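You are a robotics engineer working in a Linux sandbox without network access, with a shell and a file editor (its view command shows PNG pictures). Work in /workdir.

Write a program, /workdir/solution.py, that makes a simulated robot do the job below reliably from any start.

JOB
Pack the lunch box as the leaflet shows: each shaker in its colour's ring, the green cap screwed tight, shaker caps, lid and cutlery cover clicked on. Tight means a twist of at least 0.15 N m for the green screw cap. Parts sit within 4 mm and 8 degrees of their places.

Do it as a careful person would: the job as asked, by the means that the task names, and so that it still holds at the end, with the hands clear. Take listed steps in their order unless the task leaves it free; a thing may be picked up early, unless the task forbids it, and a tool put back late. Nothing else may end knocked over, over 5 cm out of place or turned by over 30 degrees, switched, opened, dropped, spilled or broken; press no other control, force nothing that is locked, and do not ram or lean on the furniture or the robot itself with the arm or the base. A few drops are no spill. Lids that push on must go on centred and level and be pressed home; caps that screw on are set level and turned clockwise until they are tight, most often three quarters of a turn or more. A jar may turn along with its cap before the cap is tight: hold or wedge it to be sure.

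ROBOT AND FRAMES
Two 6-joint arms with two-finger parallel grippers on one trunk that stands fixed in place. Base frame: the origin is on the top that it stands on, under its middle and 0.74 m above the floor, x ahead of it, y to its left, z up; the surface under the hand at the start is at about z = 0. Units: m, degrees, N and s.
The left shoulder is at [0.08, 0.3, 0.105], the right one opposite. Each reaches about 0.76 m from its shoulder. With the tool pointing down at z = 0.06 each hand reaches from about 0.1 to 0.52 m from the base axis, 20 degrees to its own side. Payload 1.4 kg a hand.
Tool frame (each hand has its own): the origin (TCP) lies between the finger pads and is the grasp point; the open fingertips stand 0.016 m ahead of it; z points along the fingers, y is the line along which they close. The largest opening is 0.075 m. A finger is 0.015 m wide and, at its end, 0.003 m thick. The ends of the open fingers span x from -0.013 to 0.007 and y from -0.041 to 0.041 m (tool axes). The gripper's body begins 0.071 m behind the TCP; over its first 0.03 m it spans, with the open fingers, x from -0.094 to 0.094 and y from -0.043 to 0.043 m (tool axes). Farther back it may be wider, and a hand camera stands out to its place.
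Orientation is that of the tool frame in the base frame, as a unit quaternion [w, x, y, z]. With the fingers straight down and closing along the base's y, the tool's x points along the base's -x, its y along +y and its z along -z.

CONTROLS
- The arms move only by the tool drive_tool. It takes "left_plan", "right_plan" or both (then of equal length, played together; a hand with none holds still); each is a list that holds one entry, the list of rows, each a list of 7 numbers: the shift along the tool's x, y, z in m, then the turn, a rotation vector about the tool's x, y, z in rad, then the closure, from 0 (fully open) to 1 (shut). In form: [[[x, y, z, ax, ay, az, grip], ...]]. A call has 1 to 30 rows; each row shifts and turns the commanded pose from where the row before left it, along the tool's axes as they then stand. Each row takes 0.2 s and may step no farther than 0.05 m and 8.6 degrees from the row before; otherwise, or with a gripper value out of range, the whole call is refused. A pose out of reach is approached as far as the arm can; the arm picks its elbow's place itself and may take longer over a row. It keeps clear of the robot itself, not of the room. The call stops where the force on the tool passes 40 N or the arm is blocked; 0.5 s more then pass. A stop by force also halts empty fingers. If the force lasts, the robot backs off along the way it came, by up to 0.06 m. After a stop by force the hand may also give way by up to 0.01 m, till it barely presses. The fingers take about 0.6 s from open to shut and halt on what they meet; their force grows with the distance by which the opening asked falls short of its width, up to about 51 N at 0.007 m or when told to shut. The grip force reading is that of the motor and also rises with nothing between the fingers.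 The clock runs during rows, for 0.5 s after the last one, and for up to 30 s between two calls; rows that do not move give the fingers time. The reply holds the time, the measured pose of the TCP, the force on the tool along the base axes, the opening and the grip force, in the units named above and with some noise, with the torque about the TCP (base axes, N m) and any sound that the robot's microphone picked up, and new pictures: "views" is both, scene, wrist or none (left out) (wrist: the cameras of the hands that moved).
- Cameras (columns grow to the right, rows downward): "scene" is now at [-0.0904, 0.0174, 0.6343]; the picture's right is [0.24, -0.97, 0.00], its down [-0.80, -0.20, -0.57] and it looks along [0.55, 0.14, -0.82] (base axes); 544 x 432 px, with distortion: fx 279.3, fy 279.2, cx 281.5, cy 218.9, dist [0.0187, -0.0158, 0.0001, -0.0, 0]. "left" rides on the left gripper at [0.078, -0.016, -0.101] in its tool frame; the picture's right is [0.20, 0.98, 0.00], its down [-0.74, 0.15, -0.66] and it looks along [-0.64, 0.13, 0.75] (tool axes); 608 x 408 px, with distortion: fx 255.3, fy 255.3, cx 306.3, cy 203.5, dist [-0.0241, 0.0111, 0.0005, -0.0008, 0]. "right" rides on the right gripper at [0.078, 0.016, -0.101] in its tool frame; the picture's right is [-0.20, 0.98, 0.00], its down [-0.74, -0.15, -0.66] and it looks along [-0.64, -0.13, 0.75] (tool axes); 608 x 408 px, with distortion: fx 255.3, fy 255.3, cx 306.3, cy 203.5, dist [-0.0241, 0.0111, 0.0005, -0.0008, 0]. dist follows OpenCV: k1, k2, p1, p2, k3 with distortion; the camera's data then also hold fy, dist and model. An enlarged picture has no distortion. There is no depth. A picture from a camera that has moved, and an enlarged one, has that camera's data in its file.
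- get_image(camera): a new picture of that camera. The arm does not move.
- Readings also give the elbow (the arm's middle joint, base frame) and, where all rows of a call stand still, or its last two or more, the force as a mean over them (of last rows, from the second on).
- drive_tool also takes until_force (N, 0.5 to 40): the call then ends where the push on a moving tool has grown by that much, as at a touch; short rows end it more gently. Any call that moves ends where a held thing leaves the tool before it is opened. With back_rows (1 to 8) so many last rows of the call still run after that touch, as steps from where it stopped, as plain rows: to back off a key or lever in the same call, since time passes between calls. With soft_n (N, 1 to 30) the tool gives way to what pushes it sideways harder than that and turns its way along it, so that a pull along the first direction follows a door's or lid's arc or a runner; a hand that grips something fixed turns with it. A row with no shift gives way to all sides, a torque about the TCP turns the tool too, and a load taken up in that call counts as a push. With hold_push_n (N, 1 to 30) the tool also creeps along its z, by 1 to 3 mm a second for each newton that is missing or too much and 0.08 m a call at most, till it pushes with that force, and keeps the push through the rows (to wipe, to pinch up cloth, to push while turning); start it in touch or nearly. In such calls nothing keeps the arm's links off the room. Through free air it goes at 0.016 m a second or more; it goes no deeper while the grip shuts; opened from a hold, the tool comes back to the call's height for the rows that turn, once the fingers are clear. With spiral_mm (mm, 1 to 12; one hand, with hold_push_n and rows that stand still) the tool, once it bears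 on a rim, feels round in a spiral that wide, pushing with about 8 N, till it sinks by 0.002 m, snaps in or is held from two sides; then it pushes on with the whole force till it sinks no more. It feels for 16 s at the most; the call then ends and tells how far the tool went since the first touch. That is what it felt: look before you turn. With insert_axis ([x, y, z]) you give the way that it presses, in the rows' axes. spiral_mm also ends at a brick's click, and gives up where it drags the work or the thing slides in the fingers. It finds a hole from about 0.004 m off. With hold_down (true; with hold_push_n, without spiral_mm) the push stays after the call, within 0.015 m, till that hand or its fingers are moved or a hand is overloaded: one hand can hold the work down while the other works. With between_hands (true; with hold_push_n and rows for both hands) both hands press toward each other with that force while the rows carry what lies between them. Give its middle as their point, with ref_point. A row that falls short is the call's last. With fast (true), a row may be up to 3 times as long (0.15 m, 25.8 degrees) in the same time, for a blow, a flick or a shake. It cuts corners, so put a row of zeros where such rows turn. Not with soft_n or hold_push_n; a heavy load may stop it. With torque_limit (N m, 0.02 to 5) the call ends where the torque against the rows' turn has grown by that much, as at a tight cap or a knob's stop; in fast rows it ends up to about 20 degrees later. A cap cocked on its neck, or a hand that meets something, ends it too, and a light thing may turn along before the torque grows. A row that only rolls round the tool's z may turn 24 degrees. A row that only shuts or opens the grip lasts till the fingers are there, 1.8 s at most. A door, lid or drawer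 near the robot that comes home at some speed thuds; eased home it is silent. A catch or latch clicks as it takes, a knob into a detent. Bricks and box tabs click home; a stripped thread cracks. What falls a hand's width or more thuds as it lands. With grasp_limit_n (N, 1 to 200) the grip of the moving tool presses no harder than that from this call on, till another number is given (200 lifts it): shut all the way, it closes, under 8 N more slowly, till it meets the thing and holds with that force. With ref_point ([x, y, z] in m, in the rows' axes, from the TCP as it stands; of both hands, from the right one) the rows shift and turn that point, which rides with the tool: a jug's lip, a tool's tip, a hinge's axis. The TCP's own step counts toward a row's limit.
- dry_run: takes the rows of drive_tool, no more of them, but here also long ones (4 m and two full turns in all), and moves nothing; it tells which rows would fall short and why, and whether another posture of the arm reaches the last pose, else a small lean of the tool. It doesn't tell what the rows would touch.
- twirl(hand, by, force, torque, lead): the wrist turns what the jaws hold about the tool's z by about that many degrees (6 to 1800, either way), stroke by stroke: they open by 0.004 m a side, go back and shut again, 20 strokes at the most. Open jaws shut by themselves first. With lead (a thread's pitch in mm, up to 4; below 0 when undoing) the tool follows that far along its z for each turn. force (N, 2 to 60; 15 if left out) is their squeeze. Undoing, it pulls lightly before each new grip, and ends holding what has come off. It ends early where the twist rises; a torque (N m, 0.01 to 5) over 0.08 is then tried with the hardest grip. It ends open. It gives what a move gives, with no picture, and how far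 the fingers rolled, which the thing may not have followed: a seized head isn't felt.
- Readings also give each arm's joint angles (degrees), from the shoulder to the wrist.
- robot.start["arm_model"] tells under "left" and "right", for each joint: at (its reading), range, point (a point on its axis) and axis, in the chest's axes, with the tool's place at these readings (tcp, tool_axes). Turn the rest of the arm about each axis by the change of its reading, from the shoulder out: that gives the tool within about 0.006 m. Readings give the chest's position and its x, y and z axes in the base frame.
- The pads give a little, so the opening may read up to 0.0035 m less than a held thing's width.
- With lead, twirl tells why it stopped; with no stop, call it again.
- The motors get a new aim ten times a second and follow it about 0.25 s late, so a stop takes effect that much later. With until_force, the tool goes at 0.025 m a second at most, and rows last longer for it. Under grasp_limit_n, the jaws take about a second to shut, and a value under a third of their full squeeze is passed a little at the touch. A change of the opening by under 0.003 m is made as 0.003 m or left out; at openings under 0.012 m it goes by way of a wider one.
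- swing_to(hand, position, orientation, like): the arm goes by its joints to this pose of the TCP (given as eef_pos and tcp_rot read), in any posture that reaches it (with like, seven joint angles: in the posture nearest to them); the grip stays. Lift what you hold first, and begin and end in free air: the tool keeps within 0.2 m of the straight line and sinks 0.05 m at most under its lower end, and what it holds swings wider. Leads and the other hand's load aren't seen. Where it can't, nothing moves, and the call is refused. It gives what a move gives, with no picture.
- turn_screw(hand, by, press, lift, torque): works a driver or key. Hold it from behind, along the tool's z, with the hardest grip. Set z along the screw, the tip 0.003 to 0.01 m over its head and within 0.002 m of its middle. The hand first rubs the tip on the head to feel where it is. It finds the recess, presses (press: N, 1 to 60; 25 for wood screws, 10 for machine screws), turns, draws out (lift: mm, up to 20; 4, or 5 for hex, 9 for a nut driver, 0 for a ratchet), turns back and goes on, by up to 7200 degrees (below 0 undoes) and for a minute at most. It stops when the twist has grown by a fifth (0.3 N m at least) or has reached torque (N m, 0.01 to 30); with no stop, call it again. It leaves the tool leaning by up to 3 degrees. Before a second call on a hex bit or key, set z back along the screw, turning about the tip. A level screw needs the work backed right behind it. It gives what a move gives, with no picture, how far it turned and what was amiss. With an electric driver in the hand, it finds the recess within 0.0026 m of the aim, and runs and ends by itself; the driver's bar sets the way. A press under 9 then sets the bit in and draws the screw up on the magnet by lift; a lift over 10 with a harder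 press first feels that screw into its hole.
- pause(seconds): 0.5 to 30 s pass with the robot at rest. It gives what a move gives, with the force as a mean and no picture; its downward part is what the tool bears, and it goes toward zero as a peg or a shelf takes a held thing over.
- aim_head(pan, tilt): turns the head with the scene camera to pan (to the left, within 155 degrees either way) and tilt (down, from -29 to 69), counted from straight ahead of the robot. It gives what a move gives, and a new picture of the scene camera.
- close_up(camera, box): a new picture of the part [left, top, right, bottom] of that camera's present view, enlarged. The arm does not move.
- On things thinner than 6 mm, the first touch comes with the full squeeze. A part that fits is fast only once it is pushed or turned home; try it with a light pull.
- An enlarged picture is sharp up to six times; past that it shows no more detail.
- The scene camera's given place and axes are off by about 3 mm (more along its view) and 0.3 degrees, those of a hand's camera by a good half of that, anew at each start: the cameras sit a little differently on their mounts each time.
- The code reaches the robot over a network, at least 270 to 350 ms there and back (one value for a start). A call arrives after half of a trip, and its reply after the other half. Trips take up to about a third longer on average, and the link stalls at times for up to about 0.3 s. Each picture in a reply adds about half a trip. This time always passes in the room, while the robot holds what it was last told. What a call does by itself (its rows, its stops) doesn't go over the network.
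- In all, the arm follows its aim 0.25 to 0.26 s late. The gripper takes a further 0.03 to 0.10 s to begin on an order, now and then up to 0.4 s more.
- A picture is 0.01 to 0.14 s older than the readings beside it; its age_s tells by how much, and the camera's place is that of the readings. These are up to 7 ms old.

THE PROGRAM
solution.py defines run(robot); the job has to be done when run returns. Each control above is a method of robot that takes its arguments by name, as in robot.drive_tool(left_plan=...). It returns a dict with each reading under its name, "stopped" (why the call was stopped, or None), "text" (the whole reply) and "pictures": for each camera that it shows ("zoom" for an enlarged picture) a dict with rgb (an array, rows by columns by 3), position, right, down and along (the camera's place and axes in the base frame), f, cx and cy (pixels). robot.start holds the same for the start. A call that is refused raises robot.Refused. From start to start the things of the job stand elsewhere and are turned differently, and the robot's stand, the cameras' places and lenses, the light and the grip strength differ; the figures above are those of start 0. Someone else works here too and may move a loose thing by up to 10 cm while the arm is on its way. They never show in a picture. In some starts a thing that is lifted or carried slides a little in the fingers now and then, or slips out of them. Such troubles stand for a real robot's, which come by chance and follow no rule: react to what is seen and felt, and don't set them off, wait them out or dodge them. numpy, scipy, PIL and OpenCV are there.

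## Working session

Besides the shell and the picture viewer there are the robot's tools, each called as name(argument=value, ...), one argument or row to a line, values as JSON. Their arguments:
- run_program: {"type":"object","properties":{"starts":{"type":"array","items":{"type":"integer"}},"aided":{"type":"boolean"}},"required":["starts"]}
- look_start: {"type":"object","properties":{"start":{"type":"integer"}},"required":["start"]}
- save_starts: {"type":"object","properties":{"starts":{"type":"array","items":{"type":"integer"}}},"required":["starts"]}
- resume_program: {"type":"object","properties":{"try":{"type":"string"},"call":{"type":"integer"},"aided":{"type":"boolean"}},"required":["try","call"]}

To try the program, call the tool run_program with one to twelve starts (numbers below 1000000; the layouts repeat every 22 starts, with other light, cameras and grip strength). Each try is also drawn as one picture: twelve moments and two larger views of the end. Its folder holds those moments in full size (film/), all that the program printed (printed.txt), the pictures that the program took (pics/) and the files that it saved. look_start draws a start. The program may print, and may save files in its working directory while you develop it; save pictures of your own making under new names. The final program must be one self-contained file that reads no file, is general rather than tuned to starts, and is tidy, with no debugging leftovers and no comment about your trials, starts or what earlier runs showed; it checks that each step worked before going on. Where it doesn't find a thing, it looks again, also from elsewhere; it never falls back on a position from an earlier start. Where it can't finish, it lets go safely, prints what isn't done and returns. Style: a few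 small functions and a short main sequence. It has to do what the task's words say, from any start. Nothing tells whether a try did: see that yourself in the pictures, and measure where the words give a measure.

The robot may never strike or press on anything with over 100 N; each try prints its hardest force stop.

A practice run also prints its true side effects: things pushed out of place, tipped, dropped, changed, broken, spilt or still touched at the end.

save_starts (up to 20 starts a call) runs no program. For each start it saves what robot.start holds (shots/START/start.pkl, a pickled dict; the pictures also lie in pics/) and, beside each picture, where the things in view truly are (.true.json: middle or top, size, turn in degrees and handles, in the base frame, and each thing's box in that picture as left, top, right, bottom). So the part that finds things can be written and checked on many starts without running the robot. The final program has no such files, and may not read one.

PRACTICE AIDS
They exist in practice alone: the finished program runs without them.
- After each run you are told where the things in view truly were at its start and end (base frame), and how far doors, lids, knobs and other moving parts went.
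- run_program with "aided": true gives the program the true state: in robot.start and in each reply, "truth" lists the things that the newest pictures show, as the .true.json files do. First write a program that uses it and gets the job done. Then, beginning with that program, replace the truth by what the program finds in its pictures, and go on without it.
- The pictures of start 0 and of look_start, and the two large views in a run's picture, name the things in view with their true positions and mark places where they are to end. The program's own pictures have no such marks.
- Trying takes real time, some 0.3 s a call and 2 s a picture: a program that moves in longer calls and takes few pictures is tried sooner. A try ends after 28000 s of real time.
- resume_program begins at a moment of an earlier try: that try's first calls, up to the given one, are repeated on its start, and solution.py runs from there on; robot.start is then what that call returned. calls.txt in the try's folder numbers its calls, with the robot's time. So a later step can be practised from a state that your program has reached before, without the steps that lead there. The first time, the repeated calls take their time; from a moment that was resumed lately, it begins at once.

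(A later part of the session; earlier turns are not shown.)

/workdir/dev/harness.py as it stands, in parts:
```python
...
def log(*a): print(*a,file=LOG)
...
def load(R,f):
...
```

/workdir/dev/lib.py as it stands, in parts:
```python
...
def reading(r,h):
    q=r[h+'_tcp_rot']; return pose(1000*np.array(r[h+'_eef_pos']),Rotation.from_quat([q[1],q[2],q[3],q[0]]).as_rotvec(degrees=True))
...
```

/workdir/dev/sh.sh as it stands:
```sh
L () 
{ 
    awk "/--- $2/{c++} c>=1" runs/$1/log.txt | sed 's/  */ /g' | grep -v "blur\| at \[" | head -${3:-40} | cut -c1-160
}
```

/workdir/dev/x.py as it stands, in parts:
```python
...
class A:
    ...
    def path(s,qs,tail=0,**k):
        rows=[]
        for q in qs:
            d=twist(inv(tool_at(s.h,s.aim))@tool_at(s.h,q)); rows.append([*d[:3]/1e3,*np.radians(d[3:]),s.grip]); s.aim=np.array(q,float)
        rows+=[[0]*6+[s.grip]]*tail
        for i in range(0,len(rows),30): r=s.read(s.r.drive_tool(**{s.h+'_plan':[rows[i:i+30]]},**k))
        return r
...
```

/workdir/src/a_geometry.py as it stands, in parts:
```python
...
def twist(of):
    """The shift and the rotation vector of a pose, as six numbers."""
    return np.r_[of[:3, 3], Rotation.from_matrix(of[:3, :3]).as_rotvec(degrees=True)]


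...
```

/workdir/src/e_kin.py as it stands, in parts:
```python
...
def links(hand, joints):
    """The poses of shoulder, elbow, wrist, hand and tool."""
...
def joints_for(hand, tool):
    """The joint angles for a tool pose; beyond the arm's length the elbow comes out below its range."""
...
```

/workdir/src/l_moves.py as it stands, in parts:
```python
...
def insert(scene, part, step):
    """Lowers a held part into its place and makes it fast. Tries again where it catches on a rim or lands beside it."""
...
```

```bash
cd /workdir; source dev/sh.sh; L 031_start97 cover 110; cat dev/harness.py
```

```text
--- cover # 755
 locate lid 0.91 1108 [-0.7 -1.5 -0.2 -0.2 0.1 -0.3]
 verify spoon 0.96 204 [-0.7 -0.5 -0.6 1. -0.4 -0.1] [-0.7 -0.5]
 verify fork 0.98 117 [ 1.7 -0.9 0.6 -1.1 1.5 0.3] [ 1.7 -0.9]
plan cover 2.6 ('left', 24.0) None 2.6 0.0
 locate lid 0.79 901 [-1.8 -0.9 -0. -0.3 0.1 0.1]
 locate cover 0.97 499 [-0.9 -0.8 1.9 0.2 0.2 -0.5]
 locate cover 0.97 510 [ 0.2 -0.1 -0. 0.1 0.1 0.1]
 settle 0 0.6 [ 0.7 -0.6 -0.7]
 grasp cover [ 0.7 -0.5 -0.6 -0. -0.1 0.1] opening 49.1 50 47.1
 side view 0.77 [-45. 54. 15. 0. 0. 40.]
 in hand cover 0.83 524 [ 0.6 0.3 0.1 -0.7 -0.8 0.2]
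 locate lid 0.82 586 [ 0.6 0.1 -0.1 0. -0.3 -0.3]
 settle 4 5.0 [-1.5 -0.4 -6.3]
 press 8 [-0.6 -1.5 2.8 -0.1 0.2 0.1] 8.2
#795 the left tool went since the first touch: [-0.0006, -0.0016, 0.0003]
 felt [ 1.5 -2.4 3.5 -0.9 1.6 1.4]
 caught [ 1.5 -2.4 3.5 -0.9 1.6 1.4]
 side view 0.77 [-45. 54. 15. 0. 0. 40.]
 in hand cover 0.82 521 [ 0.2 -0.2 -0.2 0.6 -1. 0.1]
 locate lid 0.83 604 [ 1.6 -0.9 -0.2 0. -0.2 0.6]
 settle 4 6.9 [-2.4 -0.3 -6.9]
 press 8 [-0.1 -1.7 2.7 -0.5 -0.1 0.6] 9.5
#809 the left tool went since the first touch: [0.0, -0.001, 0.0002]
 felt [ 1.9 -1.7 3.8 -0.3 1.1 0.9]
 caught [ 1.9 -1.7 3.8 -0.3 1.1 0.9]
 side view 0.77 [-45. 54. 15. 0. 0. 40.]
 in hand cover 0.83 488 [ 0.2 0.1 -0.1 0.1 -1. 0. ]
 locate lid 0.82 593 [ 1.3 -0. -0.3 -0. -0.2 0.6]
 settle 0 6.1 [-0.9 0.2 -3.6]
 press 8 [-0.2 -0.8 2.2 0. -0.1 0.6] 12.8
#825 the left tool went since the first touch: [0.0013, 0.0006, 0.0006]
 felt [-0. -0.9 4.3 -3. -0.3 0.1]
 caught [-0. -0.9 4.3 -3. -0.3 0.1]
 side view 0.77 [-45. 54. 15. 0. 0. 40.]
 in hand cover 0.83 486 [ 0.4 0.1 -0. 0.1 -2.1 0. ]
 locate lid 0.83 591 [ 0.5 0.2 -0.2 -0. -0.2 0.3]
 settle 0 6.1 [-1. 0.6 -3.3]
 press 8 [-0.3 -0.2 2.3 0.1 0.1 0.2] 13.3
#841 the left tool went since the first touch: [-0.0004, -0.0054, 0.0028]
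 felt [ 4.2 -0.8 5.5 -0.2 2.2 0.2]
 caught [ 4.2 -0.8 5.5 -0.2 2.2 0.2]

Trouble: the cover does not go into its place
--- cover # 844
 in hand cover 0.93 489 [ 0.1 -0. 0.1 -0. -0.7 0.1]
 settle 0 1.4 [-0.7 -0.4 -0.9]
 locate lid 0.91 1110 [ 1.5 0.2 -0. -0.1 0.1 -0. ]
 verify spoon 0.96 203 [-0.7 -0.5 -0.6 1. -0.4 -0.1] [-0.7 -0.5]
 verify fork 0.98 117 [ 1.7 -0.9 0.6 -1. 1.4 0.3] [ 1.7 -0.9]
plan cover 7.6 ('left', 24.0) None 5.4 0.0
 locate lid 0.82 901 [ 0.2 0.9 0.1 -0.2 0. 0.3]
 locate cover 0.97 510 [ 0.3 -0.2 0.1 0.2 0.2 -0.6]
 locate cover 0.97 510 [ 0.4 0.2 -0.2 0.1 0.2 0.1]
 settle 0 1.0 [ 0.7 -0.6 0.2]
 grasp cover [ 0.2 -0.4 0.4 -0.2 -0.2 0.1] opening 49.1 50 47.3
 side view 0.76 [-45. 54. 15. 0. -0. 40.]
 in hand cover 0.82 522 [ 0. 0.3 0.2 -0.6 -0.8 -0. ]
 locate lid 0.83 584 [ 0.6 -0.1 -0.3 0.1 -0.3 -0.2]
 settle 0 5.8 [-0.4 -0.4 -3.4]
 press 8 [-0.5 -1.4 2.2 0.1 0.1 -0. ] 12.4
#897 the left tool went since the first touch: [-0.0007, -0.0006, 0.0013]
 felt [-0.8 -2.2 3.6 -0.4 1.2 0.4]
 caught [-0.8 -2.2 3.6 -0.4 1.2 0.4]
 side view 0.75 [-45. 54. 15. 0. -0. 40.]
 in hand cover 0.82 520 [ 0.3 -0.2 -0.3 0.9 -2.5 -0.2]
 locate lid 0.82 590 [ 1. 0.4 -0.2 0. -0.3 -0.1]
 settle 0 6.2 [-0.9 -0.3 -2.9]
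 press 8 [-0.3 -0.2 2.1 0.4 -0.1 0.2] 11.5
#912 STOP stopped in row 3 (left hand): it sank and bears again, or is held from two sides; the commanded pose is now the measured one
#912 the left tool went since the first touch: [0.0003, 0.0001, -0.0011]
#912 heard: snap
 felt [ 0.5 -1.1 1.5 -2.3 -0.4 -0.3]
 down [ 0.5 -1.1 1.5 -2.3 -0.4 -0.3] [ 0.5 -1.1 1.5]
 TRUE [ 0. 0. 66. 180.] tilt 0 top 87
== checkpoint cover call 916 t 2116.2 cpu 97
The lunch box is packed.
"""Development wrapper: logs calls, saves fit overlays, pickles the scene at checkpoints."""
import sys,traceback,types
sys.path.insert(0,'/workdir/dev')
import lib
from lib import *
G=lib.__dict__
LOG=open('log.txt','w',buffering=1)
def log(*a): print(*a,file=LOG)
KNOWN={'time','chest position','chest axes','head pan, tilt',''}
class Rec:
    def __init__(s,robot): s.r=robot; s.Refused=robot.Refused; s.start=robot.start; s.n=0; s.truth={}; s.log=[]; s.t=0; s.kept=[]; s.lags=[]; s.see(robot.start)
    scene=None; cap=1400
    def keep(s,view,part,fit,guess=None):
        v=copy(view); v.__dict__={k:x for k,x in v.__dict__.items() if k not in('smooth','tint','screens')}; v._likeness={}
        s.kept.append(dict(n=s.n,view=v,name=part.name,guess=fit.guess if guess is None else guess,hold=part.hold[1:],pose=fit.pose,tool=part.carrier.pose,hand=part.carrier.hand,parts={n:p.pose for n,p in s.scene.parts.items() if p.known},truth=dict(s.fresh)))
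    def mark(s,scene,step):
        log('  TRUE',inbox(s,scene[step.part])); save(scene,step.part)
    def see(s,r):
        seen={}
        for t in r.get('truth') or []: seen.setdefault(t['name'],[]).append(t)
        s.truth.update(seen); s.fresh=seen
    def __getattr__(s,n):
        if n.startswith('__'): raise AttributeError(n)
        def f(**k):
            s.n+=1
            if s.n>s.cap: raise KeyboardInterrupt('cap')
            r=getattr(s.r,n)(**k); s.see(r); s.last=r; s.t=r.get('time',s.t)
            s.log.append((s.n,n,{a:b for a,b in k.items()},{a:b for a,b in r.items() if a not in('pictures',)}))
            if n=='drive_tool' and s.scene:
                for a in s.scene.arms:
                    if a.hand+'_plan' in k: s.lags.append((s.n,a.hand,a.joints.copy(),joints_for(a.hand,reading(r,a.hand)),a.aim.copy(),a.goal.copy(),a.sense.copy(),0,a.push,len(k[a.hand+'_plan'][0])))
            if r.get('stopped'): log('#%d STOP'%s.n,r['stopped'])
            t=r.get('text','')
            for l in t.split('\n'):
                if l.split(':')[0] not in KNOWN and not l.startswith(('stops so far','stopped in','left_','right_','left joints','right joints')) and n in('drive_tool','swing_to'): log('#%d'%s.n,l[:200])
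            return r
        return f
TRUE={'box':'lunch box','lid':'lunch box lid','cover':'cutlery cover','frittata':'frittata square','tomato':'orange tomato','pot':'dressing pot','green cap':'green screw cap','white cap':'white shaker cap','black cap':'black shaker cap','spoon':'travel spoon','fork':'travel fork'}
def true_of(R,part):
    n=part.name.rstrip(' 123'); T=[truth_pose(t) for t in R.truth.get(TRUE.get(n,n),[])]
    return min(T,key=lambda t:norm(t[:3,3]-part.pose[:3,3])) if T and part.known else None
def err(R,part,at=None):
    t=true_of(R,part); at=part.pose if at is None else at
    if t is None: return None
    return np.r_[at[:3,3]-t[:3,3],wrapped(heading(at[:,0])-heading(t[:,0]),part.kind.period) if part.kind.period else 0].round(1)
def save(scene,name):
    ix={id(a):a.hand for a in scene.arms}; ix.update({id(p):p.name for p in scene.parts.values()})
    d=dict(n=scene.robot.n,origin=getattr(scene,'origin',os.getcwd()),arms=[{k:v for k,v in a.__dict__.items() if k not in('robot','frame')} for a in scene.arms],
      parts={n:dict({k:v for k,v in p.__dict__.items() if k not in('kind','carrier','hold')},carrier=ix.get(id(p.carrier))) for n,p in scene.parts.items()},
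      scene={k:v for k,v in scene.__dict__.items() if k not in('robot','arms','parts')})
    pickle.dump(d,open('ck_%s.pkl'%name.replace(' ','_'),'wb')); log('== checkpoint',name,'call',scene.robot.n,'t',scene.robot.t,'cpu %.0f'%time.process_time())
def load(R,f):
    d=pickle.load(open(f,'rb')); scene=Scene.__new__(Scene); scene.robot=R; scene.arms=[]; scene.__dict__.update(d.get('scene',{})); scene.origin=d.get('origin',os.path.dirname(f))
    for a in d['arms']:
        arm=Arm.__new__(Arm); arm.__dict__.update(push=0,refused=[],heard=''); arm.__dict__.update(a); arm.robot=R; scene.arms.append(arm)
        if 'frame' not in a: arm.frame=View(load_pic(scene.origin+'/pics/000_%s.png'%arm.hand))
        else: arm.frame=a['frame']
    scene.parts={n:Part(n,G['THINGS'][n]) for n in d['parts']}
    ix={a.hand:a for a in scene.arms}; ix.update(scene.parts)
    for n,p in d['parts'].items(): scene.parts[n].__dict__.update(p,carrier=ix.get(p['carrier']))
    if R is not None: R.n=d['n']; R.scene=scene
    return scene
def main(fn):
    def run(robot):
        R=Rec(robot); G['print']=G['note']=log
        try: fn(R)
        except BaseException: traceback.print_exc(file=LOG); print(traceback.format_exc()[-600:])
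        pickle.dump(R.log,open('log.pkl','wb')); pickle.dump(R.lags,open('lags.pkl','wb')); pickle.dump([dict(k,view=k['view'].__dict__) for k in R.kept],open('kept.pkl','wb')); import resource; print('calls',R.n,'t',R.t,'cpu %.0f'%time.process_time(),'MB',resource.getrusage(0).ru_maxrss//1000)
    return run
# ---- overlays of every fit made through refit
_refit=G['refit']; os.makedirs('fits',exist_ok=True)
def refit(scene,part,view,*a,**k):
    f=_refit(scene,part,view,*a,**k)
    if scene.robot is not None and getattr(f,'outlines',None):
        im=cv2.resize(view.rgb,None,fx=2,fy=2,interpolation=cv2.INTER_CUBIC); o=f.outlines[0]; P=view.pixels(carried(f.pose,o.points))*2+.5
        for p,c in zip(P,o.coloured): cv2.circle(im,(int(p[0]*16),int(p[1]*16)),14,(255,0,255) if c else (255,255,0),-1,cv2.LINE_AA,4)
        lo=np.maximum(P.min(0)-60,0).astype(int); hi=(P.max(0)+60).astype(int)
        refit.n+=1; cv2.imwrite('fits/%03d_%d_%s.jpg'%(scene.robot.n,refit.n%10,part.name.replace(' ','_')),im[lo[1]:hi[1],lo[0]:hi[0],::-1])
    return f
refit.n=0; G['refit']=refit
def inbox(R,part,base='lunch box'):
    n=part.name.rstrip(' 123'); T=R.truth.get(TRUE.get(n,n),[]); b=R.truth.get(base)
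    if not T or not b or not part.known: return None
    t=min(T,key=lambda t:norm(truth_pose(t)[:3,3]-part.pose[:3,3]))
    return '%s tilt %s top %.0f%s'%(twist(inv(truth_pose(b[0]))@truth_pose(t))[[0,1,2,5]].round(1),t['tilt'],1000*t['foot_top_z'][1],'' if t['name'] in R.fresh and base in R.fresh else ' stale')
def survey_errors(R,scene):
    E={n:err(R,p) if p.known else 'MISSING' for n,p in scene.parts.items() if p.kind.holds}
    G_=[e for e in E.values() if isinstance(e,np.ndarray)]
    if not G_: return [n for n,e in E.items() if isinstance(e,str)]
    m=np.median(G_,0)*(1,1,0,0)
    return m[:2],{n:e if isinstance(e,str) else (e-m).round() for n,e in E.items() if isinstance(e,str) or e is not None and abs(e-m).max()>4}
```

```bash
cd /workdir; cat tmp/clicks.py; for d in runs/031_* runs/028_* runs/027_*; do echo "== $d"; awk '/--- cover/{c++} c>=1' $d/log.txt | grep "settle\|press\|felt\|caught\|down\|snap\|plan\|TRUE" | sed 's/  */ /g' | cut -c1-70 | tr '\n' ';' | cut -c1-900; echo; done | head -150
```

```text
import glob,re,collections,numpy as np,pickle,sys
np.set_printoptions(precision=1,suppress=True,linewidth=170)
out=collections.defaultdict(list)
for d in sorted(glob.glob('runs/%s*'%(sys.argv[1] if len(sys.argv)>1 else '02[578]_'))):
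    seq=[];name=''
    for l in open(d+'/log.txt'):
        if l.startswith('---'): name=l[4:l.index('#')].strip(); seq=[]
        m=re.match(r'\s+press (\d+) \[(.*)\]',l)
        if m: seq.append((int(m[1]),float(m[2].split()[2])))
        if re.match(r'\s+(down|caught)',l) and seq: out[name,l.split()[0]].append(seq); seq=[]
for k,v in sorted(out.items()):
    print(k,len(v),'z5',np.sort([s[0][1] for s in v]),'\n    last',np.sort([s[-1][0] for s in v]))
F=[]
for a,b in pickle.load(open('tmp/auto.pkl','rb')): pass
for d in sorted(glob.glob('runs/028_start7*')):
    for n,name,k,r in pickle.load(open(d+'/log.pkl','rb')):
        for h in('left','right'):
            if name=='drive_tool' and h+'_plan' in k and h+'_mean force' in r and r[h+'_eef_pos'][2]>0.1 and r[h+'_eef_pos'][2]<0.2: F.append((r[h+'_mean force'][2],r[h+'_contact_force'][2]))
F=np.array(F); print(len(F),np.percentile(F,[0,1,10,50,90,99,100],axis=0).T,(F[:,0]-F[:,1]).std())
== runs/031_start100
plan cover 1.0 ('left', 12.0) None 0.9 0.0; settle 0 1.1 [-0.2 -0.5 0.3]; settle 0 6.2 [-0.8 -0.1 -3.5]; press 8 [ 0.2 0.2 2.9 0.1 -0. 0.2] 13.2;#856 heard: snap; felt [-0.3 0.3 2.7 -0.1 0.5 -0. ]; down [-0.3 0.3 2.7 -0.1 0.5 -0. ] [-0.3 0.3 2.7]; TRUE [ 0. -0. 66. -0.] tilt 0 top 87;

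== runs/031_start102
plan cover 10.9 ('left', 45.0) None 10.5 0.0; settle 0 -0.6 [-1.1 -0.4 -0.9]; settle 4 4.9 [-4.8 -0.1 -5.4]; press 8 [-2.4 0.2 1.7 -0.2 0.8 0.2] 8.7; press 14 [-3.1 0.3 0.3 -0.4 1.1 0.3] 14.7;#768 heard: snap; press 20 [-3.9 0.2 -1.3 -0.7 1.1 0.4] 19.5; down [-3.9 0.2 -1.3 -0.7 1.1 0.4] [ 3.9 -0.2 -1.3]; TRUE [ 0. -0. 66. 1.] tilt 0 top 87;

== runs/031_start105
plan cover 3.3 ('left', 24.0) None 2.7 0.0; settle 0 -0.4 [-0.3 0.8 -0.9]; settle 4 5.5 [-2.1 0. -6.7]; press 8 [-0.6 0.4 4.3 -0.1 0.3 0.2] 11.1;#811 heard: snap; felt [-2.2 0.2 1.3 -0.2 -4. -0.6]; down [-2.2 0.2 1.3 -0.2 -4. -0.6] [-2.2 0.2 1.3]; TRUE [ 0. 0. 66. -0.] tilt 0 top 87;

== runs/031_start106
plan cover 2.7 ('left', 24.0) None 2.6 0.0; settle 0 0.4 [0.5 0.1 0.5]; settle 4 5.4 [-2.2 -0.4 -5.7]; press 8 [ 0. -1.8 1.6 -0.5 0.3 0. ] 8.9; press 14 [-0. -2.2 0.7 -0.6 0.2 -0. ] 15.0;#848 heard: snap; press 20 [-0.6 -4.1 -2.4 -1.2 0.5 0.1] 21.0; down [-0.6 -4.1 -2.4 -1.2 0.5 0.1] [-0.6 -4.1 -2.4]; TRUE [ 0. 0. 66. 0.] tilt 0 top 87;

== runs/031_start66
plan cover 17.3 ('left', 45.0) [300. 480. 90.] 9.1 0.0;plan cover 2.6 ('left', 24.0) None 2.6 0.0;plan cover 7.6 ('left', -35.0) None 5.5 0.0; settle 0 1.5 [ 1. -0.6 -0.3]; settle 8 3.6 [ 5.9 0.4 -7.4]; press 8 [ 2.3 -1. 3.6 -0.2 -0.9 0.1] 8.8; felt [ 1.5 -1.7 4.4 1.7 1.2 0.5]; caught [ 1.5 -1.7 4.4 1.7 1.2 0.5]; settle 4 9.0 [ 5.5 -0.7 -7.9]; press 8 [ 1.8 -2.4 3.2 -0.5 -0.1 -0. ] 11.0; felt [ 7.8 -3.2 5.1 2.6 1.8 1.6]; caught [ 7.8 -3.2 5.1 2.6 1.8 1.6]; settle 0 7.5 [ 2. -1.2 -3.5]; press 8 [ 1.7 -1.6 2.3 -0.4 -0.4 0.2] 15.3; felt [ 3. 0.4 4.5 2.8 3.1 -0.6]; caught [ 3. 0.4 4.5 2.8 3.1 -0.6]; settle 4 5.7 [ 6.1 0.6 -6.6]; press 8 [ 1.3 0.7 7.2 0.1 -0.7 -0.3] 12.6; felt [ 2.9 -0.5 5.7 1.8 5.2 -1.7]; caught [ 2.9 -0.5 5.7 1.8 5.2 -1.7];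 settle 4 3.6 [ 8.6 2.2 -8. ];plan cover 5.1 ('left', -24.0) None 4.8 0.0;plan cover 10.2 ('left', 35.0) None 5.5 0.0; settle 0 1.2 [ 0.5 -1.2 0.7]; sett

== runs/031_start82
plan cover 11.5 ('left', 45.0) None 11.3 0.0; settle 0 1.1 [ 0.3 -0.6 0.1]; settle 4 5.7 [-4.3 1. -5. ]; press 8 [ 0.5 -3.2 2.1 -1. -0.4 0.3] 11.0; felt [ 0.6 -5.6 5.2 -1.6 2.8 -2.6]; caught [ 0.6 -5.6 5.2 -1.6 2.8 -2.6]; settle 4 6.3 [-5.1 0.7 -5.5]; press 8 [-0.8 -1.5 6.7 -0.5 0.1 0.4] 14.8; felt [-1.9 -4. 3. 0.1 -0.2 -1.4]; press 14 [-1.1 -5.9 1.5 -0.4 -0.6 -1.3] 10.4; press 20 [-0.2 -6.3 0.2 -0.5 -0.6 -1.5] 16.9;#845 heard: snap; press 26 [ 2.4 -7.7 -4.9 -1. -1.3 -1.7] 21.1; down [ 2.4 -7.7 -4.9 -1. -1.3 -1.7] [ 2.4 -7.7 -4.9]; TRUE [ 0. 0. 66. 180.] tilt 0 top 87;

== runs/031_start94
plan cover 17.5 ('left', 45.0) [180. 560. 30.] 9.3 0.0;plan cover 6.6 ('left', 35.0) None 5.5 0.0; settle 0 1.9 [3. 1. 1.9]; settle 0 5.7 [-0.8 0.1 -3.3]; press 8 [-2.7 0.5 1.9 0. 0.7 0.3] 13.0; press 14 [-3.3 0.2 1. -0.1 1. 0.4] 19.9;#821 heard: snap; press 20 [-4.1 -0.8 -1.5 -0.4 1. 0.5] 22.1; down [-4.1 -0.8 -1.5 -0.4 1. 0.5] [ 4.1 0.8 -1.5]; TRUE [ 0. 0. 66. -179.] tilt 0 top 87;

== runs/031_start95
plan cover 7.9 ('left', 35.0) None 5.5 0.0; settle 0 1.1 [-0.1 -0.6 -0.4]; settle 0 5.4 [-0.6 0.5 -1.5]; press 8 [-0.7 -1.2 1. -0.1 0.2 0.1] 11.0;#753 heard: snap; press 14 [-0.6 -2.9 -2.1 -0.6 0.5 0.1] 16.4; down [-0.6 -2.9 -2.1 -0.6 0.5 0.1] [-0.6 -2.9 -2.1]; TRUE [ 0. -0. 66. 180.] tilt 0 top 87;

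== runs/031_start96
plan cover 0.8 ('left', 12.0) None 0.7 0.7; settle 0 2.0 [ 0.9 -0.2 0.7]; settle 0 7.3 [-0.3 0.5 -3.3]; press 8 [-0.3 -0.8 2.3 0.5 -0.1 -0. ] 12.6; felt [ 0.1 -1.2 3.4 -1.7 0.9 -0.9]; press 14 [-0.2 -1.7 2.3 -1.9 1. -0.8] 11.3; press 20 [-0.3 -1.8 1.6 -2. 1.1 -0.9] 17.1; press 26 [-0.6 -2.5 0.4 -2.1 1.3 -0.8] 23.0;#788 heard: snap; press 31 [-2. -3.7 -4.8 -2.9 1.8 -0.8] 25.7; down [-2. -3.7 -4.8 -2.9 1.8 -0.8] [-2. -3.7 -4.8]; TRUE [-406. 181. 0. -116.] tilt 0 top 21 stale;

== runs/031_start97
plan cover 2.6 ('left', 24.0) None 2.6 0.0; settle 0 0.6 [ 0.7 -0.6 -0.7]; settle 4 5.0 [-1.5 -0.4 -6.3]; press 8 [-0.6 -1.5 2.8 -0.1 0.2 0.1] 8.2; felt [ 1.5 -2.4 3.5 -0.9 1.6 1.4]; caught [ 1.5 -2.4 3.5 -0.9 1.6 1.4]; settle 4 6.9 [-2.4 -0.3 -6.9]; press 8 [-0.1 -1.7 2.7 -0.5 -0.1 0.6] 9.5; felt [ 1.9 -1.7 3.8 -0.3 1.1 0.9]; caught [ 1.9 -1.7 3.8 -0.3 1.1 0.9]; settle 0 6.1 [-0.9 0.2 -3.6]; press 8 [-0.2 -0.8 2.2 0. -0.1 0.6] 12.8; felt [-0. -0.9 4.3 -3. -0.3 0.1]; caught [-0. -0.9 4.3 -3. -0.3 0.1]; settle 0 6.1 [-1. 0.6 -3.3]; press 8 [-0.3 -0.2 2.3 0.1 0.1 0.2] 13.3; felt [ 4.2 -0.8 5.5 -0.2 2.2 0.2]; caught [ 4.2 -0.8 5.5 -0.2 2.2 0.2]; settle 0 1.4 [-0.7 -0.4 -0.9];plan cover 7.6 ('left', 24.0) None 5.4 0.0; settle 0 1.0 [ 0.7 -0.6 0.2]; settle 0 5.8 [-0.4 -0.4 -3.4]; press 8 [-0.5 -1.4 2.2 0.1 0.1 -0. ] 12.4; felt [-0.8 -2.2 3.6 -0.4 1.2 0.4]; caught [-0.8 -2.2 3.6 -0.4 1.2 0.4];

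== runs/028_start55
plan cover 1.5 ('left', 12.0) None 1.4 0.7; press 5 [ 0.1 -1. 2.4 0.1 0.1 -0.2]; press 12 [ 0.2 -1.1 1.7 0.2 0.1 -0.2];#639 heard: snap; press 18 [-0.3 -1.5 0.5 0.2 0.3 -0.2]; down [-0.3 -1.5 0.5 0.2 0.3 -0.2] [-0.3 -1.5 0.5]; TRUE [-409. 218.9 0. 55. ] tilt 0 top 21 stale;

== runs/028_start66

== runs/028_start67
plan cover 9.9 ('left', 45.0) None 9.1 0.0; press 5 [-0.2 0.5 3. 0.1 0.3 0.3]; press 12 [-0.7 0.4 1.9 0. 0.6 0.2]; press 18 [-0.9 -1.5 -1.2 -0.6 0.5 0.2]; press 24 [-1.3 -1.5 -2.6 -0.9 0.6 0.4]; press 30 [-1.5 -1.6 -3.3 -0.8 0.7 0.2]; caught [ 1.2 -0.3 4.3 0. -0.1 0.3]; press 5 [ 0.9 -0.1 2.5 0. 0. 0.2]; press 12 [ 0.1 -0.3 1.6 -0.1 0.3 0.2]; press 18 [ 0.1 -2. -1.5 -0.7 0.2 0.2]; press 24 [-0.3 -2.2 -2.6 -0.9 0.3 0.2]; press 30 [-1. -2.1 -3.3 -0.9 0.4 0.3]; press 35 [-1.1 -2.3 -4.1 -0.9 0.6 0.2]; caught [ 2. -0.9 4.2 -0.2 -0.4 0.5]; press 5 [0.4 0.9 2.2 0.2 0.3 0.3]; press 12 [-1.4 0.9 1.3 0.2 0.6 0.3]; press 18 [-0.8 -0.4 -1.4 -0.4 0.5 0.1]; press 24 [-0.9 -1.2 -3.1 -0.7 0.5 0.1]; press 30 [-1.6 -1.1 -3.9 -0.7 0.6 0.3]; press 35 [-1.9 -1.1 -4.4 -0.7 0.8 0.3]; caught [ 1.1 -0.1 4. 0. -0.3 0.5]; press 5 [-0.7 0. 0.6 0. 0.1 0.2]; press 12 [-1.7 0.5 -0.8 0.1 0.4 0.3]; press 18 [-2. 0.5 -1.

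== runs/028_start68
plan cover 17.0 ('left', 45.0) [200. 540. 150.] 9.0 0.0;plan cover 0.0 ('left', 0.0) None 0.0 0.0; press 5 [ 0.2 0.3 2.2 0.1 -0. 0. ]; press 12 [ 0.1 0.4 1.5 0.1 0.1 -0.1];#674 heard: snap; press 18 [-0.3 0.6 0.5 0.1 0.2 -0.1]; down [-0.3 0.6 0.5 0.1 0.2 -0.1] [-0.3 0.6 0.5]; TRUE [ -0. -0. 66. -180.] tilt 0 top 87;

== runs/028_start69
plan cover 9.3 ('left', 45.0) None 9.0 0.0; press 5 [-0.9 0.8 2.1 0.3 0.3 0.1]; press 12 [-2.2 0.5 1. 0.2 0.7 0.1];#712 heard: snap; press 18 [-3.3 -1.5 -3.5 -0.7 0.8 0.2]; down [-3.3 -1.5 -3.5 -0.7 0.8 0.2] [ 3.3 1.5 -3.5]; TRUE [-0. 0. 66. 0.] tilt 0 top 87;

== runs/028_start70
plan cover 8.8 ('left', 12.0) [160. 20. 30.] 0.7 0.0;plan cover 0.1 ('right', 0.0) None 0.0 0.0;#701 heard: snap; press 5 [ 0.3 -0.9 0.2 -0.2 -0.2 -0. ]; down [ 0.3 -0.9 0.2 -0.2 -0.2 -0. ] [ 0.3 -0.9 0.2]; TRUE [ 0. -0. 66. 180.] tilt 0 top 87;

== runs/028_start71
plan cover 0.7 ('left', 12.0) None 0.7 0.0; press 5 [ 0.2 -0.4 1.7 -0.1 0.2 0.1];#764 heard: snap; press 12 [ 0. -1.2 0.8 -0.2 0.2 0.2]; down [ 0. -1.2 0.8 -0.2 0.2 0.2] [ 0. -1.2 0.8]; TRUE [-425.5 -135.4 0. -131. ] tilt 0 top 21 stale;

== runs/028_start76
plan cover 2.6 ('left', 24.0) None 2.6 0.0; press 5 [ 0.1 -0.8 1.5 0.4 0. -0.1];#744 heard: snap; press 12 [-0.1 -2.1 -0.2 0.2 0.1 -0.1]; down [-0.1 -2.1 -0.2 0.2 0.1 -0.1] [-0.1 -2.1 -0.2]; TRUE [-400.8 246. 0. 24. ] tilt 0 top 21 stale;

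== runs/028_start81
plan cover 14.8 ('left', 35.0) [180. 520. 150.] 6.8 0.0;plan cover 2.6 ('left', 24.0) None 2.6 0.0; press 5 [-0.8 -0.4 1.4 -0. 0.2 0.2];#731 heard: snap; press 12 [-0.2 -1.7 -1.2 -0.6 0.3 0.1]; down [-0.2 -1.7 -1.2 -0.6 0.3 0.1] [-0.2 -1.7 -1.2]; TRUE [-0. -0. 66. 0.] tilt 0 top 87;

== runs/028_start82

== runs/027_start101
plan cover 2.9 ('left', 24.0) None 2.6 0.0;plan cover 5.8 ('left', 35.0) None 5.5 0.0; press 5 [ 0.8 0.5 2.3 0.3 -0.1 -0.4];#927 heard: snap; press 12 [-0.4 0.9 0.5 0.4 0.2 -0.5]; down [-0.4 0.9 0.5 0.4 0.2 -0.5]; TRUE [ 0. 0. 66. 180.] tilt 0 top 87;

== runs/027_start31
plan cover 2.6 ('left', 24.0) None 2.6 0.0; press 5 [ 0.3 -0.4 1.8 0.2 0. 0.1]; press 12 [ 0.3 -0.9 -0.7 -0. 0.2 0. ];#694 heard: snap; press 18 [-0.1 -3.1 -3.6 -0.6 0.3 0. ]; down [-0.1 -3.1 -3.6 -0.6 0.3 0. ]; TRUE [ 0. 0. 66. 180.] tilt 0 top 87;

== runs/027_start34
plan cover 0.7 ('left', 12.0) None 0.7 0.0;#673 heard: snap; press 5 [ 0.4 -0.8 1. -0.1 0.1 0. ]; down [ 0.4 -0.8 1. -0.1 0.1 0. ]; TRUE [ -0. -0. 66. -180.] tilt 0 top 87;

== runs/027_start36
plan cover 9.5 ('left', 45.0) None 9.1 0.0; press 5 [ 0.2 -1.1 5.4 0.4 0.1 0. ]; press 12 [-0.8 -3. 1.5 -0.4 0.5 0. ]; press 18 [-1.2 -3.3 0.5 -0.4 0.6 0. ]; press 24 [-2. -3.1 -0.3 -0.4 0.9 0.1]; press 30 [-2.4 -3.4 -0.9 -0.5 0.9 0.2]; press 35 [-3.1 -3.5 -1.5 -0.5 1. 0.2]; press 41 [-0.2 -1. 5.6 0.8 0.2 -0.1]; caught [-0.2 -1. 5.6 0.8 0.2 -0.1];plan cover 9.4 ('left', 45.0) None 9.0 0.0; press 5 [-0.5 -1.1 5.4 0. 0.2 0. ]; press 12 [-1.6 -1.5 3.5 -0.2 0.6 0.2]; caught [-1.6 -1.5 3.5 -0.2 0.6 0.2]; press 5 [-1.5 1. 0.2 -0.2 0.8 0.5]; press 12 [-3.3 0.8 -1.1 -0.3 1. 0.5];#738 heard: snap; press 18 [-3.7 0.6 -3.1 -0.5 1.2 0.6]; down [-3.7 0.6 -3.1 -0.5 1.2 0.6]; TRUE [ 0. 0. 66. 1.] tilt 0 top 87;

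== runs/027_start39
plan cover 3.2 ('left', 24.0) None 2.7 0.0; press 5 [0. 0.6 4.5 0.3 0.3 0.5]; press 12 [-0.4 -1.1 2.6 0.1 0.6 0.6]; press 18 [-0.5 -1.6 0.1 -0.5 0.5 0.5]; press 24 [-0.7 -1.7 -0.2 -0.6 0.5 0.5]; press 30 [-0.7 -1.8 -0.4 -0.6 0.6 0.5]; caught [-0.2 0.6 5.2 0.8 0.4 0.7]; press 5 [0.4 0.8 4.3 0.6 0.3 0.1]; press 12 [-0.2 -0.1 3.3 0.4 0.5 0.2]; caught [-0.2 -0.1 3.3 0.4 0.5 0.2]; press 5 [-0. 0.8 4. 0.9 0.4 0.7]; press 12 [-0.3 -0.1 2.5 0.6 0.6 0.6]; press 18 [-0.6 -1.3 -0.3 0. 0.5 0.7]; press 24 [-0.7 -1.3 -0.6 -0.1 0.5 0.6]; press 30 [-0.7 -1.4 -0.9 -0.1 0.6 0.6]; caught [0.6 0.5 4.8 1.1 0.3 0.8];#724 heard: snap; press 5 [-1.2 0.9 1.1 0.6 0.3 -0. ]; down [-1.2 0.9 1.1 0.6 0.3 -0. ]; TRUE [ 0. 0. 66. -0.] tilt 0 top 87;

== runs/027_start40
plan cover 2.7 ('left', 24.0) None 2.6 0.0; press 5 [ 0.1 -1.8 1.3 -0.2 0.4 -0.2];#731 heard: snap; press 12 [-0.8 -3. -1.3 -0.7 0.5 -0.1]; down [-0.8 -3. -1.3 -0.7 0.5 -0.1]; TRUE [-0. 0. 66. 1.] tilt 0 top 87;

== runs/027_start55

== runs/027_start74
plan cover 0.8 ('left', 12.0) None 0.7 0.7; press 5 [ 0.5 -0.5 2.1 0.1 0.2 -0.1]; press 12 [ 0.8 -1. 1.3 0. 0.2 -0.3];#665 heard: snap; press 18 [ 0.4 -1.6 -0.1 -0. 0.5 -0.1]; down [ 0.4 -1.6 -0.1 -0. 0.5 -0.1]; TRUE [-407. 181. 0. -116.] tilt 0 top 21 stale;
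```

```bash
cd /workdir; cat dev/lib.py | head -60; cat src/b_solids.py; grep -l "leant" runs/*/log.txt; grep -h "leant" runs/*/log.txt | sed 's/#[0-9]* //' | sort | uniq -c
```

```text
import glob,os
os.environ.setdefault('OMP_NUM_THREADS','1'); os.environ.setdefault('OPENBLAS_NUM_THREADS','1')
for _f in sorted(glob.glob('/workdir/src/*.py')): exec(compile(open(_f).read(),_f,'exec'))
note=print
import pickle,time,json
from mont import mont,plot
np.set_printoptions(precision=2,suppress=True,linewidth=170)
def draw(view,items,s=2,crop=None):
    im=cv2.resize(view.rgb,None,fx=s,fy=s,interpolation=cv2.INTER_CUBIC); allp=[]
    for k,(solids,at) in enumerate(items):
        o=Outline(view,solids,at,[it for j,it in enumerate(items) if j!=k],most=900)
        for p,c in zip(view.pixels(carried(at,o.points)),o.coloured):
            cv2.circle(im,(int((p[0]*s+(s-1)/2)*16),int((p[1]*s+(s-1)/2)*16)),14,(255,0,255) if c else (255,255,0),-1,cv2.LINE_AA,4); allp.append(p*s)
    if crop and allp:
        lo=np.maximum(np.min(allp,0)-crop,0).astype(int); hi=(np.max(allp,0)+crop).astype(int); im=im[lo[1]:hi[1],lo[0]:hi[0]]
    return im
def truth_pose(t): return pose(np.r_[1000*np.array(t['centre'][:2]),1000*t['foot_top_z'][0]],(0,0,t['yaw']))
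def reading(r,h):
    q=r[h+'_tcp_rot']; return pose(1000*np.array(r[h+'_eef_pos']),Rotation.from_quat([q[1],q[2],q[3],q[0]]).as_rotvec(degrees=True))
def load_pic(f):
    p=json.load(open(f[:-4]+'.json')); p['rgb']=cv2.imread(f)[:,:,::-1].copy(); return p
def ortho(views,z=10,x=(-150,750),y=(-650,1000),s=2):
    X,Y=np.meshgrid(np.arange(x[1],x[0],-s),np.arange(y[1],y[0],-s),indexing='ij'); P=np.stack([X,Y,np.full(X.shape,z)],-1)
    out=np.zeros(X.shape+(3,),np.uint8); best=np.zeros(X.shape)
    for v in views:
        uv=v.pixels(P); w=np.minimum(uv,v.size-uv).min(-1); im=cv2.remap(v.rgb,*np.float32(uv).transpose(2,0,1),cv2.INTER_LINEAR)
        m=w>best; out[m]=im[m]; best[m]=w[m]
    return out
# ---------------------------------------------------------------- solids

def block(length, width, low, high, x=0.0, y=0.0):
    return np.array([(x + i * length / 2, y + j * width / 2, z) for i in (-1, 1) for j in (-1, 1) for z in (low, high)])


def lathe(profile, x=0.0, y=0.0, sides=24):
    """The points of a round body, from pairs of radius and height."""
    angle = np.arange(sides) * 2 * np.pi / sides
    return np.vstack([np.c_[x + r * np.cos(angle), y + r * np.sin(angle), np.full(sides, z)] for r, z in profile])


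def drum(radius, low, high, x=0.0, y=0.0):
    return lathe([(radius, low), (radius, high)], x, y)


def globe(radius):
    return lathe([(radius * np.cos(a), radius * np.sin(a)) for a in np.radians(np.arange(-81, 82, 18))], sides=20)


def rounded(length, width, low, high, radius, x=0.0, y=0.0):
    """A block with all edges rounded."""
    corners = block(length - 2 * radius, width - 2 * radius, low + radius, high - radius, x, y)
    bulge = lathe([(radius * np.cos(a), radius * np.sin(a)) for a in np.radians([-90, -60, -30, 0, 30, 60, 90])], sides=12)
    return (corners[:, None] + bulge).reshape(-1, 3)


class Solid:
    """A convex body of one colour, less a convex hollow that opens where it meets the body's faces."""

    def __init__(self, colour, points, hollow=None):
        self.colour = colour
        self.points = np.asarray(points, float)
        self.middle = (self.points.min(0) + self.points.max(0)) / 2
        self.radius = norm(self.points - self.middle, axis=1).max()
        hulls = [ConvexHull(p) for p in (points, hollow) if p is not None]
        self.planes = [np.unique(hull.equations.round(5), axis=0) for hull in hulls]
        self.edges = np.concatenate([self._edges(hull) for hull in hulls])
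        if hollow is not None:
            outer, inner = self.planes
            self.planes[1] = inner[norm(inner[:, None] - outer, axis=2).min(1) > 1e-3]

    @staticmethod
    def _edges(hull):
        """For each edge: its two ends and the normals of its two faces."""
        face, corner = np.nonzero(hull.neighbors > np.arange(len(hull.neighbors))[:, None])
        ends = [hull.points[hull.simplices[face, (corner + k) % 3]] for k in (1, 2)]
        normals = [hull.equations[face, :3], hull.equations[hull.neighbors[face, corner], :3]]
        return np.stack(ends + normals, 1)[(normals[0] * normals[1]).sum(1) < 0.9999]

    @staticmethod
    def _span(planes, eye, rays):
        """Where rays enter and leave a convex hull, and the faces there."""
        slope = rays @ planes[:, :3].T
        reach = -(planes[:, :3] @ eye + planes[:, 3]) / np.where(slope == 0, 1e-12, slope)
        enter, leave = np.where(slope < 0, reach, -np.inf), np.where(slope >= 0, reach, np.inf)
        return enter.max(1), leave.min(1), planes[enter.argmax(1), :3], -planes[leave.argmin(1), :3]

    def hit(self, eye, rays):
        """How far unit rays go to this solid (infinite where they miss it), and its normal there."""
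        depth, normal = np.full(len(rays), np.inf), np.zeros((len(rays), 3))
        way = self.middle - eye
        near = way @ way - (rays @ way) ** 2 < self.radius ** 2
        if near.any():
            enter, leave, facing, _ = self._span(self.planes[0], eye, rays[near])
            if len(self.planes) > 1:
                first, last, _, inner = self._span(self.planes[1], eye, rays[near])
                through = (first <= enter + 0.01) & (last > enter)
                enter, facing = np.where(through, last, enter), np.where(through[:, None], inner, facing)
            depth[near], normal[near] = np.where((enter < leave - 0.01) & (enter > 0), enter, np.inf), facing
        return depth, normal

    def distance(self, points):
        """How far points lie outside this solid, at the least."""
        outside = [(points @ planes[:, :3].T + planes[:, 3]).max(-1) for planes in self.planes]
        return outside[0] if len(outside) == 1 else np.maximum(outside[0], -outside[1])

    def rim(self, count):
        """Points round the footprint: their places, their outward normals, and the solid's bottom and top there."""
        corners = self.points[ConvexHull(self.points[:, :2]).vertices, :2]
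        sides = np.roll(corners, -1, 0) - corners
        lengths = norm(sides, axis=1)
        ends = np.sqrt(lengths).cumsum()
        mark = (np.arange(count) + 0.5) * ends[-1] / count
        side = np.searchsorted(ends, mark)
        places = corners[side] + sides[side] * (1 - (ends[side] - mark) / np.sqrt(lengths[side]))[:, None]
        normals = sides[side, ::-1] * (1, -1) / lengths[side, None]
        spans = [self._span(self.planes[0], np.r_[point, 0], np.array([[0, 0, 1.0]]))[:2] for point in places - 1.2 * normals]
        return places, normals, np.array(spans)[..., 0]


def cast(bodies, eye, rays):
    """Traces unit rays to bodies (pairs of solids and pose). Gives depth, colour name and normal for each ray."""
    depth, colour, normal = np.full(len(rays), np.inf), np.full(len(rays), 'wood', 'U8'), np.zeros((len(rays), 3))
    for solids, at in bodies:
        own_eye, own_rays = carried(inv(at), eye), rays @ at[:3, :3]
        for solid in solids:
            reach, facing = solid.hit(own_eye, own_rays)
            nearer = reach < depth
            depth[nearer], colour[nearer], normal[nearer] = reach[nearer], solid.colour, facing[nearer] @ at[:3, :3].T
    return depth, colour, normal


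def clearance(points, margins, bodies):
    """For each set of points: how far all of them keep from the table and from the bodies, beyond their margins."""
    gaps = points[..., 2] - margins + 8
    low, high = (points - margins[:, None]).min((0, 1)) - 20, (points + margins[:, None]).max((0, 1)) + 20
    for solids, at in bodies:
        for solid in solids:
            corners = carried(at, solid.points)
            if (corners.min(0) > high).any() or (corners.max(0) < low).any():
                continue
            near = ((points - carried(at, solid.middle)) ** 2).sum(-1) < (solid.radius + margins + 20) ** 2
            if near.any():
                apart = solid.distance(carried(inv(at), points[near])) - np.broadcast_to(margins, near.shape)[near]
                gaps[near] = np.minimum(gaps[near], apart)
    return np.minimum(gaps.min(-1), 20)
runs/031_start66/log.txt
runs/031_start94/log.txt
      1 the left forearm leant on something, up to 10 N
      2 the left forearm leant on something, up to 4 N
      1 the left forearm leant on something, up to 5 N
      1 the left upper arm leant on something, up to 5 N
```

View /workdir/runs/031_start66/film.png

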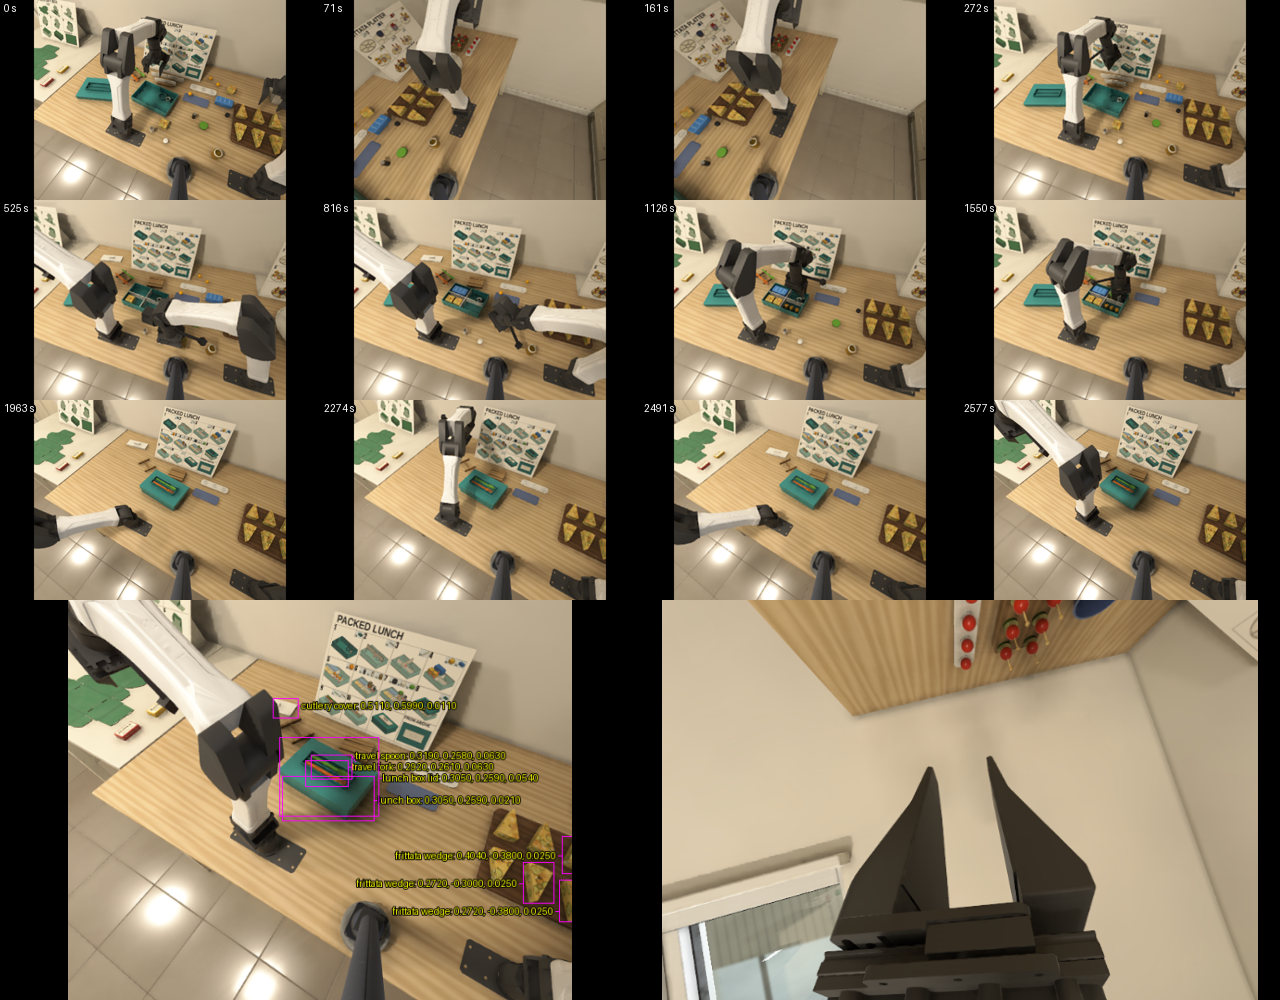

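```bash
cd /workdir; cat > tmp/leant.py <<'E'
import sys; sys.path.insert(0,'dev')
from harness import *
for run,ns,ck in(('031_start66',range(982,992),'fork'),('031_start94',range(805,811),'fork')):
    L=pickle.load(open(f'runs/{run}/log.pkl','rb')); sc=load(None,f'runs/{run}/ck_{ck}.pkl'); a=sc.arms[0]
    print(run,'leaflet',twist(sc['leaflet'].pose).round(),'lid',twist(sc['lid'].pose).round())
    for n,name,k,r in L:
        if n in ns and 'left_eef_pos' in r:
            j=joints_for('left',reading(r,'left')); l=links('left',j)
            print(n,name,j.round(),np.array(r['left_eef_pos']),'elbow',l[1][:3,3].round(),'wrist',l[2][:3,3].round(),'palm',l[3][:3,3].round(),[x for x in r['text'].split('\n') if 'leant' in x])
E
cd tmp && rm -rf fits log.txt; cd ..; python3 tmp/leant.py; rm -rf fits log.txt; source dev/sh.sh; L 031_start94 cover 40
```

```text
--- cover # 751
 locate lid 0.91 1076 [-1.4 4.2 1.1 -0.5 -0. 0.3]
 verify spoon 0.95 112 [-1.9 2.1 0.4 -1.8 0.3 -0.8] [-1.9 2.1]
 verify fork 0.94 124 [-0.1 1.3 -0.8 -0.1 1.9 -1.4] [-0.1 1.3]
plan cover 17.5 ('left', 45.0) [180. 560. 30.] 9.3 0.0
 side view 0.88 [ 45. 54. 15. 0. -0. -40.]
 moved cover 0.01 [ 32.9 -86.1 -0. 0. 0. -1.8]
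 locate cover 0.72 393 [ 2.4 -1.4 -1.9 0.2 0. 0. ]

Trouble: the left hand cannot get there with the cover
--- cover # 765
 locate lid 0.91 1076 [-1.4 4.2 1.1 -0.5 -0. 0.3]
 verify spoon 0.95 112 [-1.8 2.1 0.4 -1.7 0.4 -0.9] [-1.8 2.1]
 verify fork 0.98 124 [ 0.2 1.3 -0.8 -0.1 2.4 -1.8] [0.2 1.3]
draw 9.41743866840045 [-33. 52. 54. 35. 92. -84.] [561. 678. 55.] [-108. -23.]
 wide cover 0.62 0.83 [-9.2 -1.8 -1.5 -0.1 0.1 0.1]
 locate cover 0.83 417 [-9.2 -1.8 -1.5 -0.1 0.1 0.1]
 moved cover 0.19 [ 3.7 -13.4 0. -0. -0.2 -1.7]
 locate cover 0.85 387 [-0.2 0.2 0.3 -0.1 0.2 -0.1]
plan cover 6.6 ('left', 35.0) None 5.5 0.0
 locate lid 0.87 954 [ 0.3 -0.5 0.2 -0.1 -0. -0.2]
 side view 0.82 [ 45. 54. 15. 0. 0. -40.]
 locate cover 0.98 322 [-1.9 0.9 1.2 -0. 0.2 -0.4]
 locate cover 0.97 363 [-1.4 0.1 2.8 0.1 -0.1 -0.2]
 locate cover 0.97 361 [-0.6 -0. 0.3 0. -0.1 0. ]
 settle 0 1.9 [3. 1. 1.9]
 grasp cover [ 2. 1. 2.6 -0.3 0.2 -0.1] opening 11.0 12 51.2
 side view 1.02 [ 1. 92. 15. 0. 0. 40.]
#808 the left upper arm leant on something, up to 5 N
 in hand cover 0.89 396 [ 0.2 0.1 2.4 0.6 2.5 -0.2]
 locate lid 0.92 325 [ 0.5 1.6 0.4 0.1 -0.1 0.1]
 settle 0 5.7 [-0.8 0.1 -3.3]
 press 8 [-2.7 0.5 1.9 0. 0.7 0.3] 13.0
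 press 14 [-3.3 0.2 1. -0.1 1. 0.4] 19.9
#821 heard: snap
 press 20 [-4.1 -0.8 -1.5 -0.4 1. 0.5] 22.1
 down [-4.1 -0.8 -1.5 -0.4 1. 0.5] [ 4.1 0.8 -1.5]
 TRUE [ 0. 0. 66. -179.] tilt 0 top 87
== checkpoint cover call 824 t 1826.0 cpu 84
The lunch box is packed.Traceback (most recent call last):
  File "/workdir/tmp/leant.py", line 4, in <module>
    L=pickle.load(open(f'runs/{run}/log.pkl','rb')); sc=load(None,f'runs/{run}/ck_{ck}.pkl'); a=sc.arms[0]
                                                        ~~~~^^^^^^^^^^^^^^^^^^^^^^^^^^^^^^^^
  File "/workdir/dev/harness.py", line 56, in load
    if 'frame' not in a: arm.frame=View(load_pic(scene.origin+'/pics/000_%s.png'%arm.hand))
                                        ~~~~~~~~^^^^^^^^^^^^^^^^^^^^^^^^^^^^^^^^^^^^^^^^^^
  File "/workdir/dev/lib.py", line 21, in load_pic
    p=json.load(open(f[:-4]+'.json')); p['rgb']=cv2.imread(f)[:,:,::-1].copy(); return p
                ~~~~^^^^^^^^^^^^^^^^
FileNotFoundError: [Errno 2] No such file or directory: '/workdir/runs/031_start66/pics/000_left.json'
```

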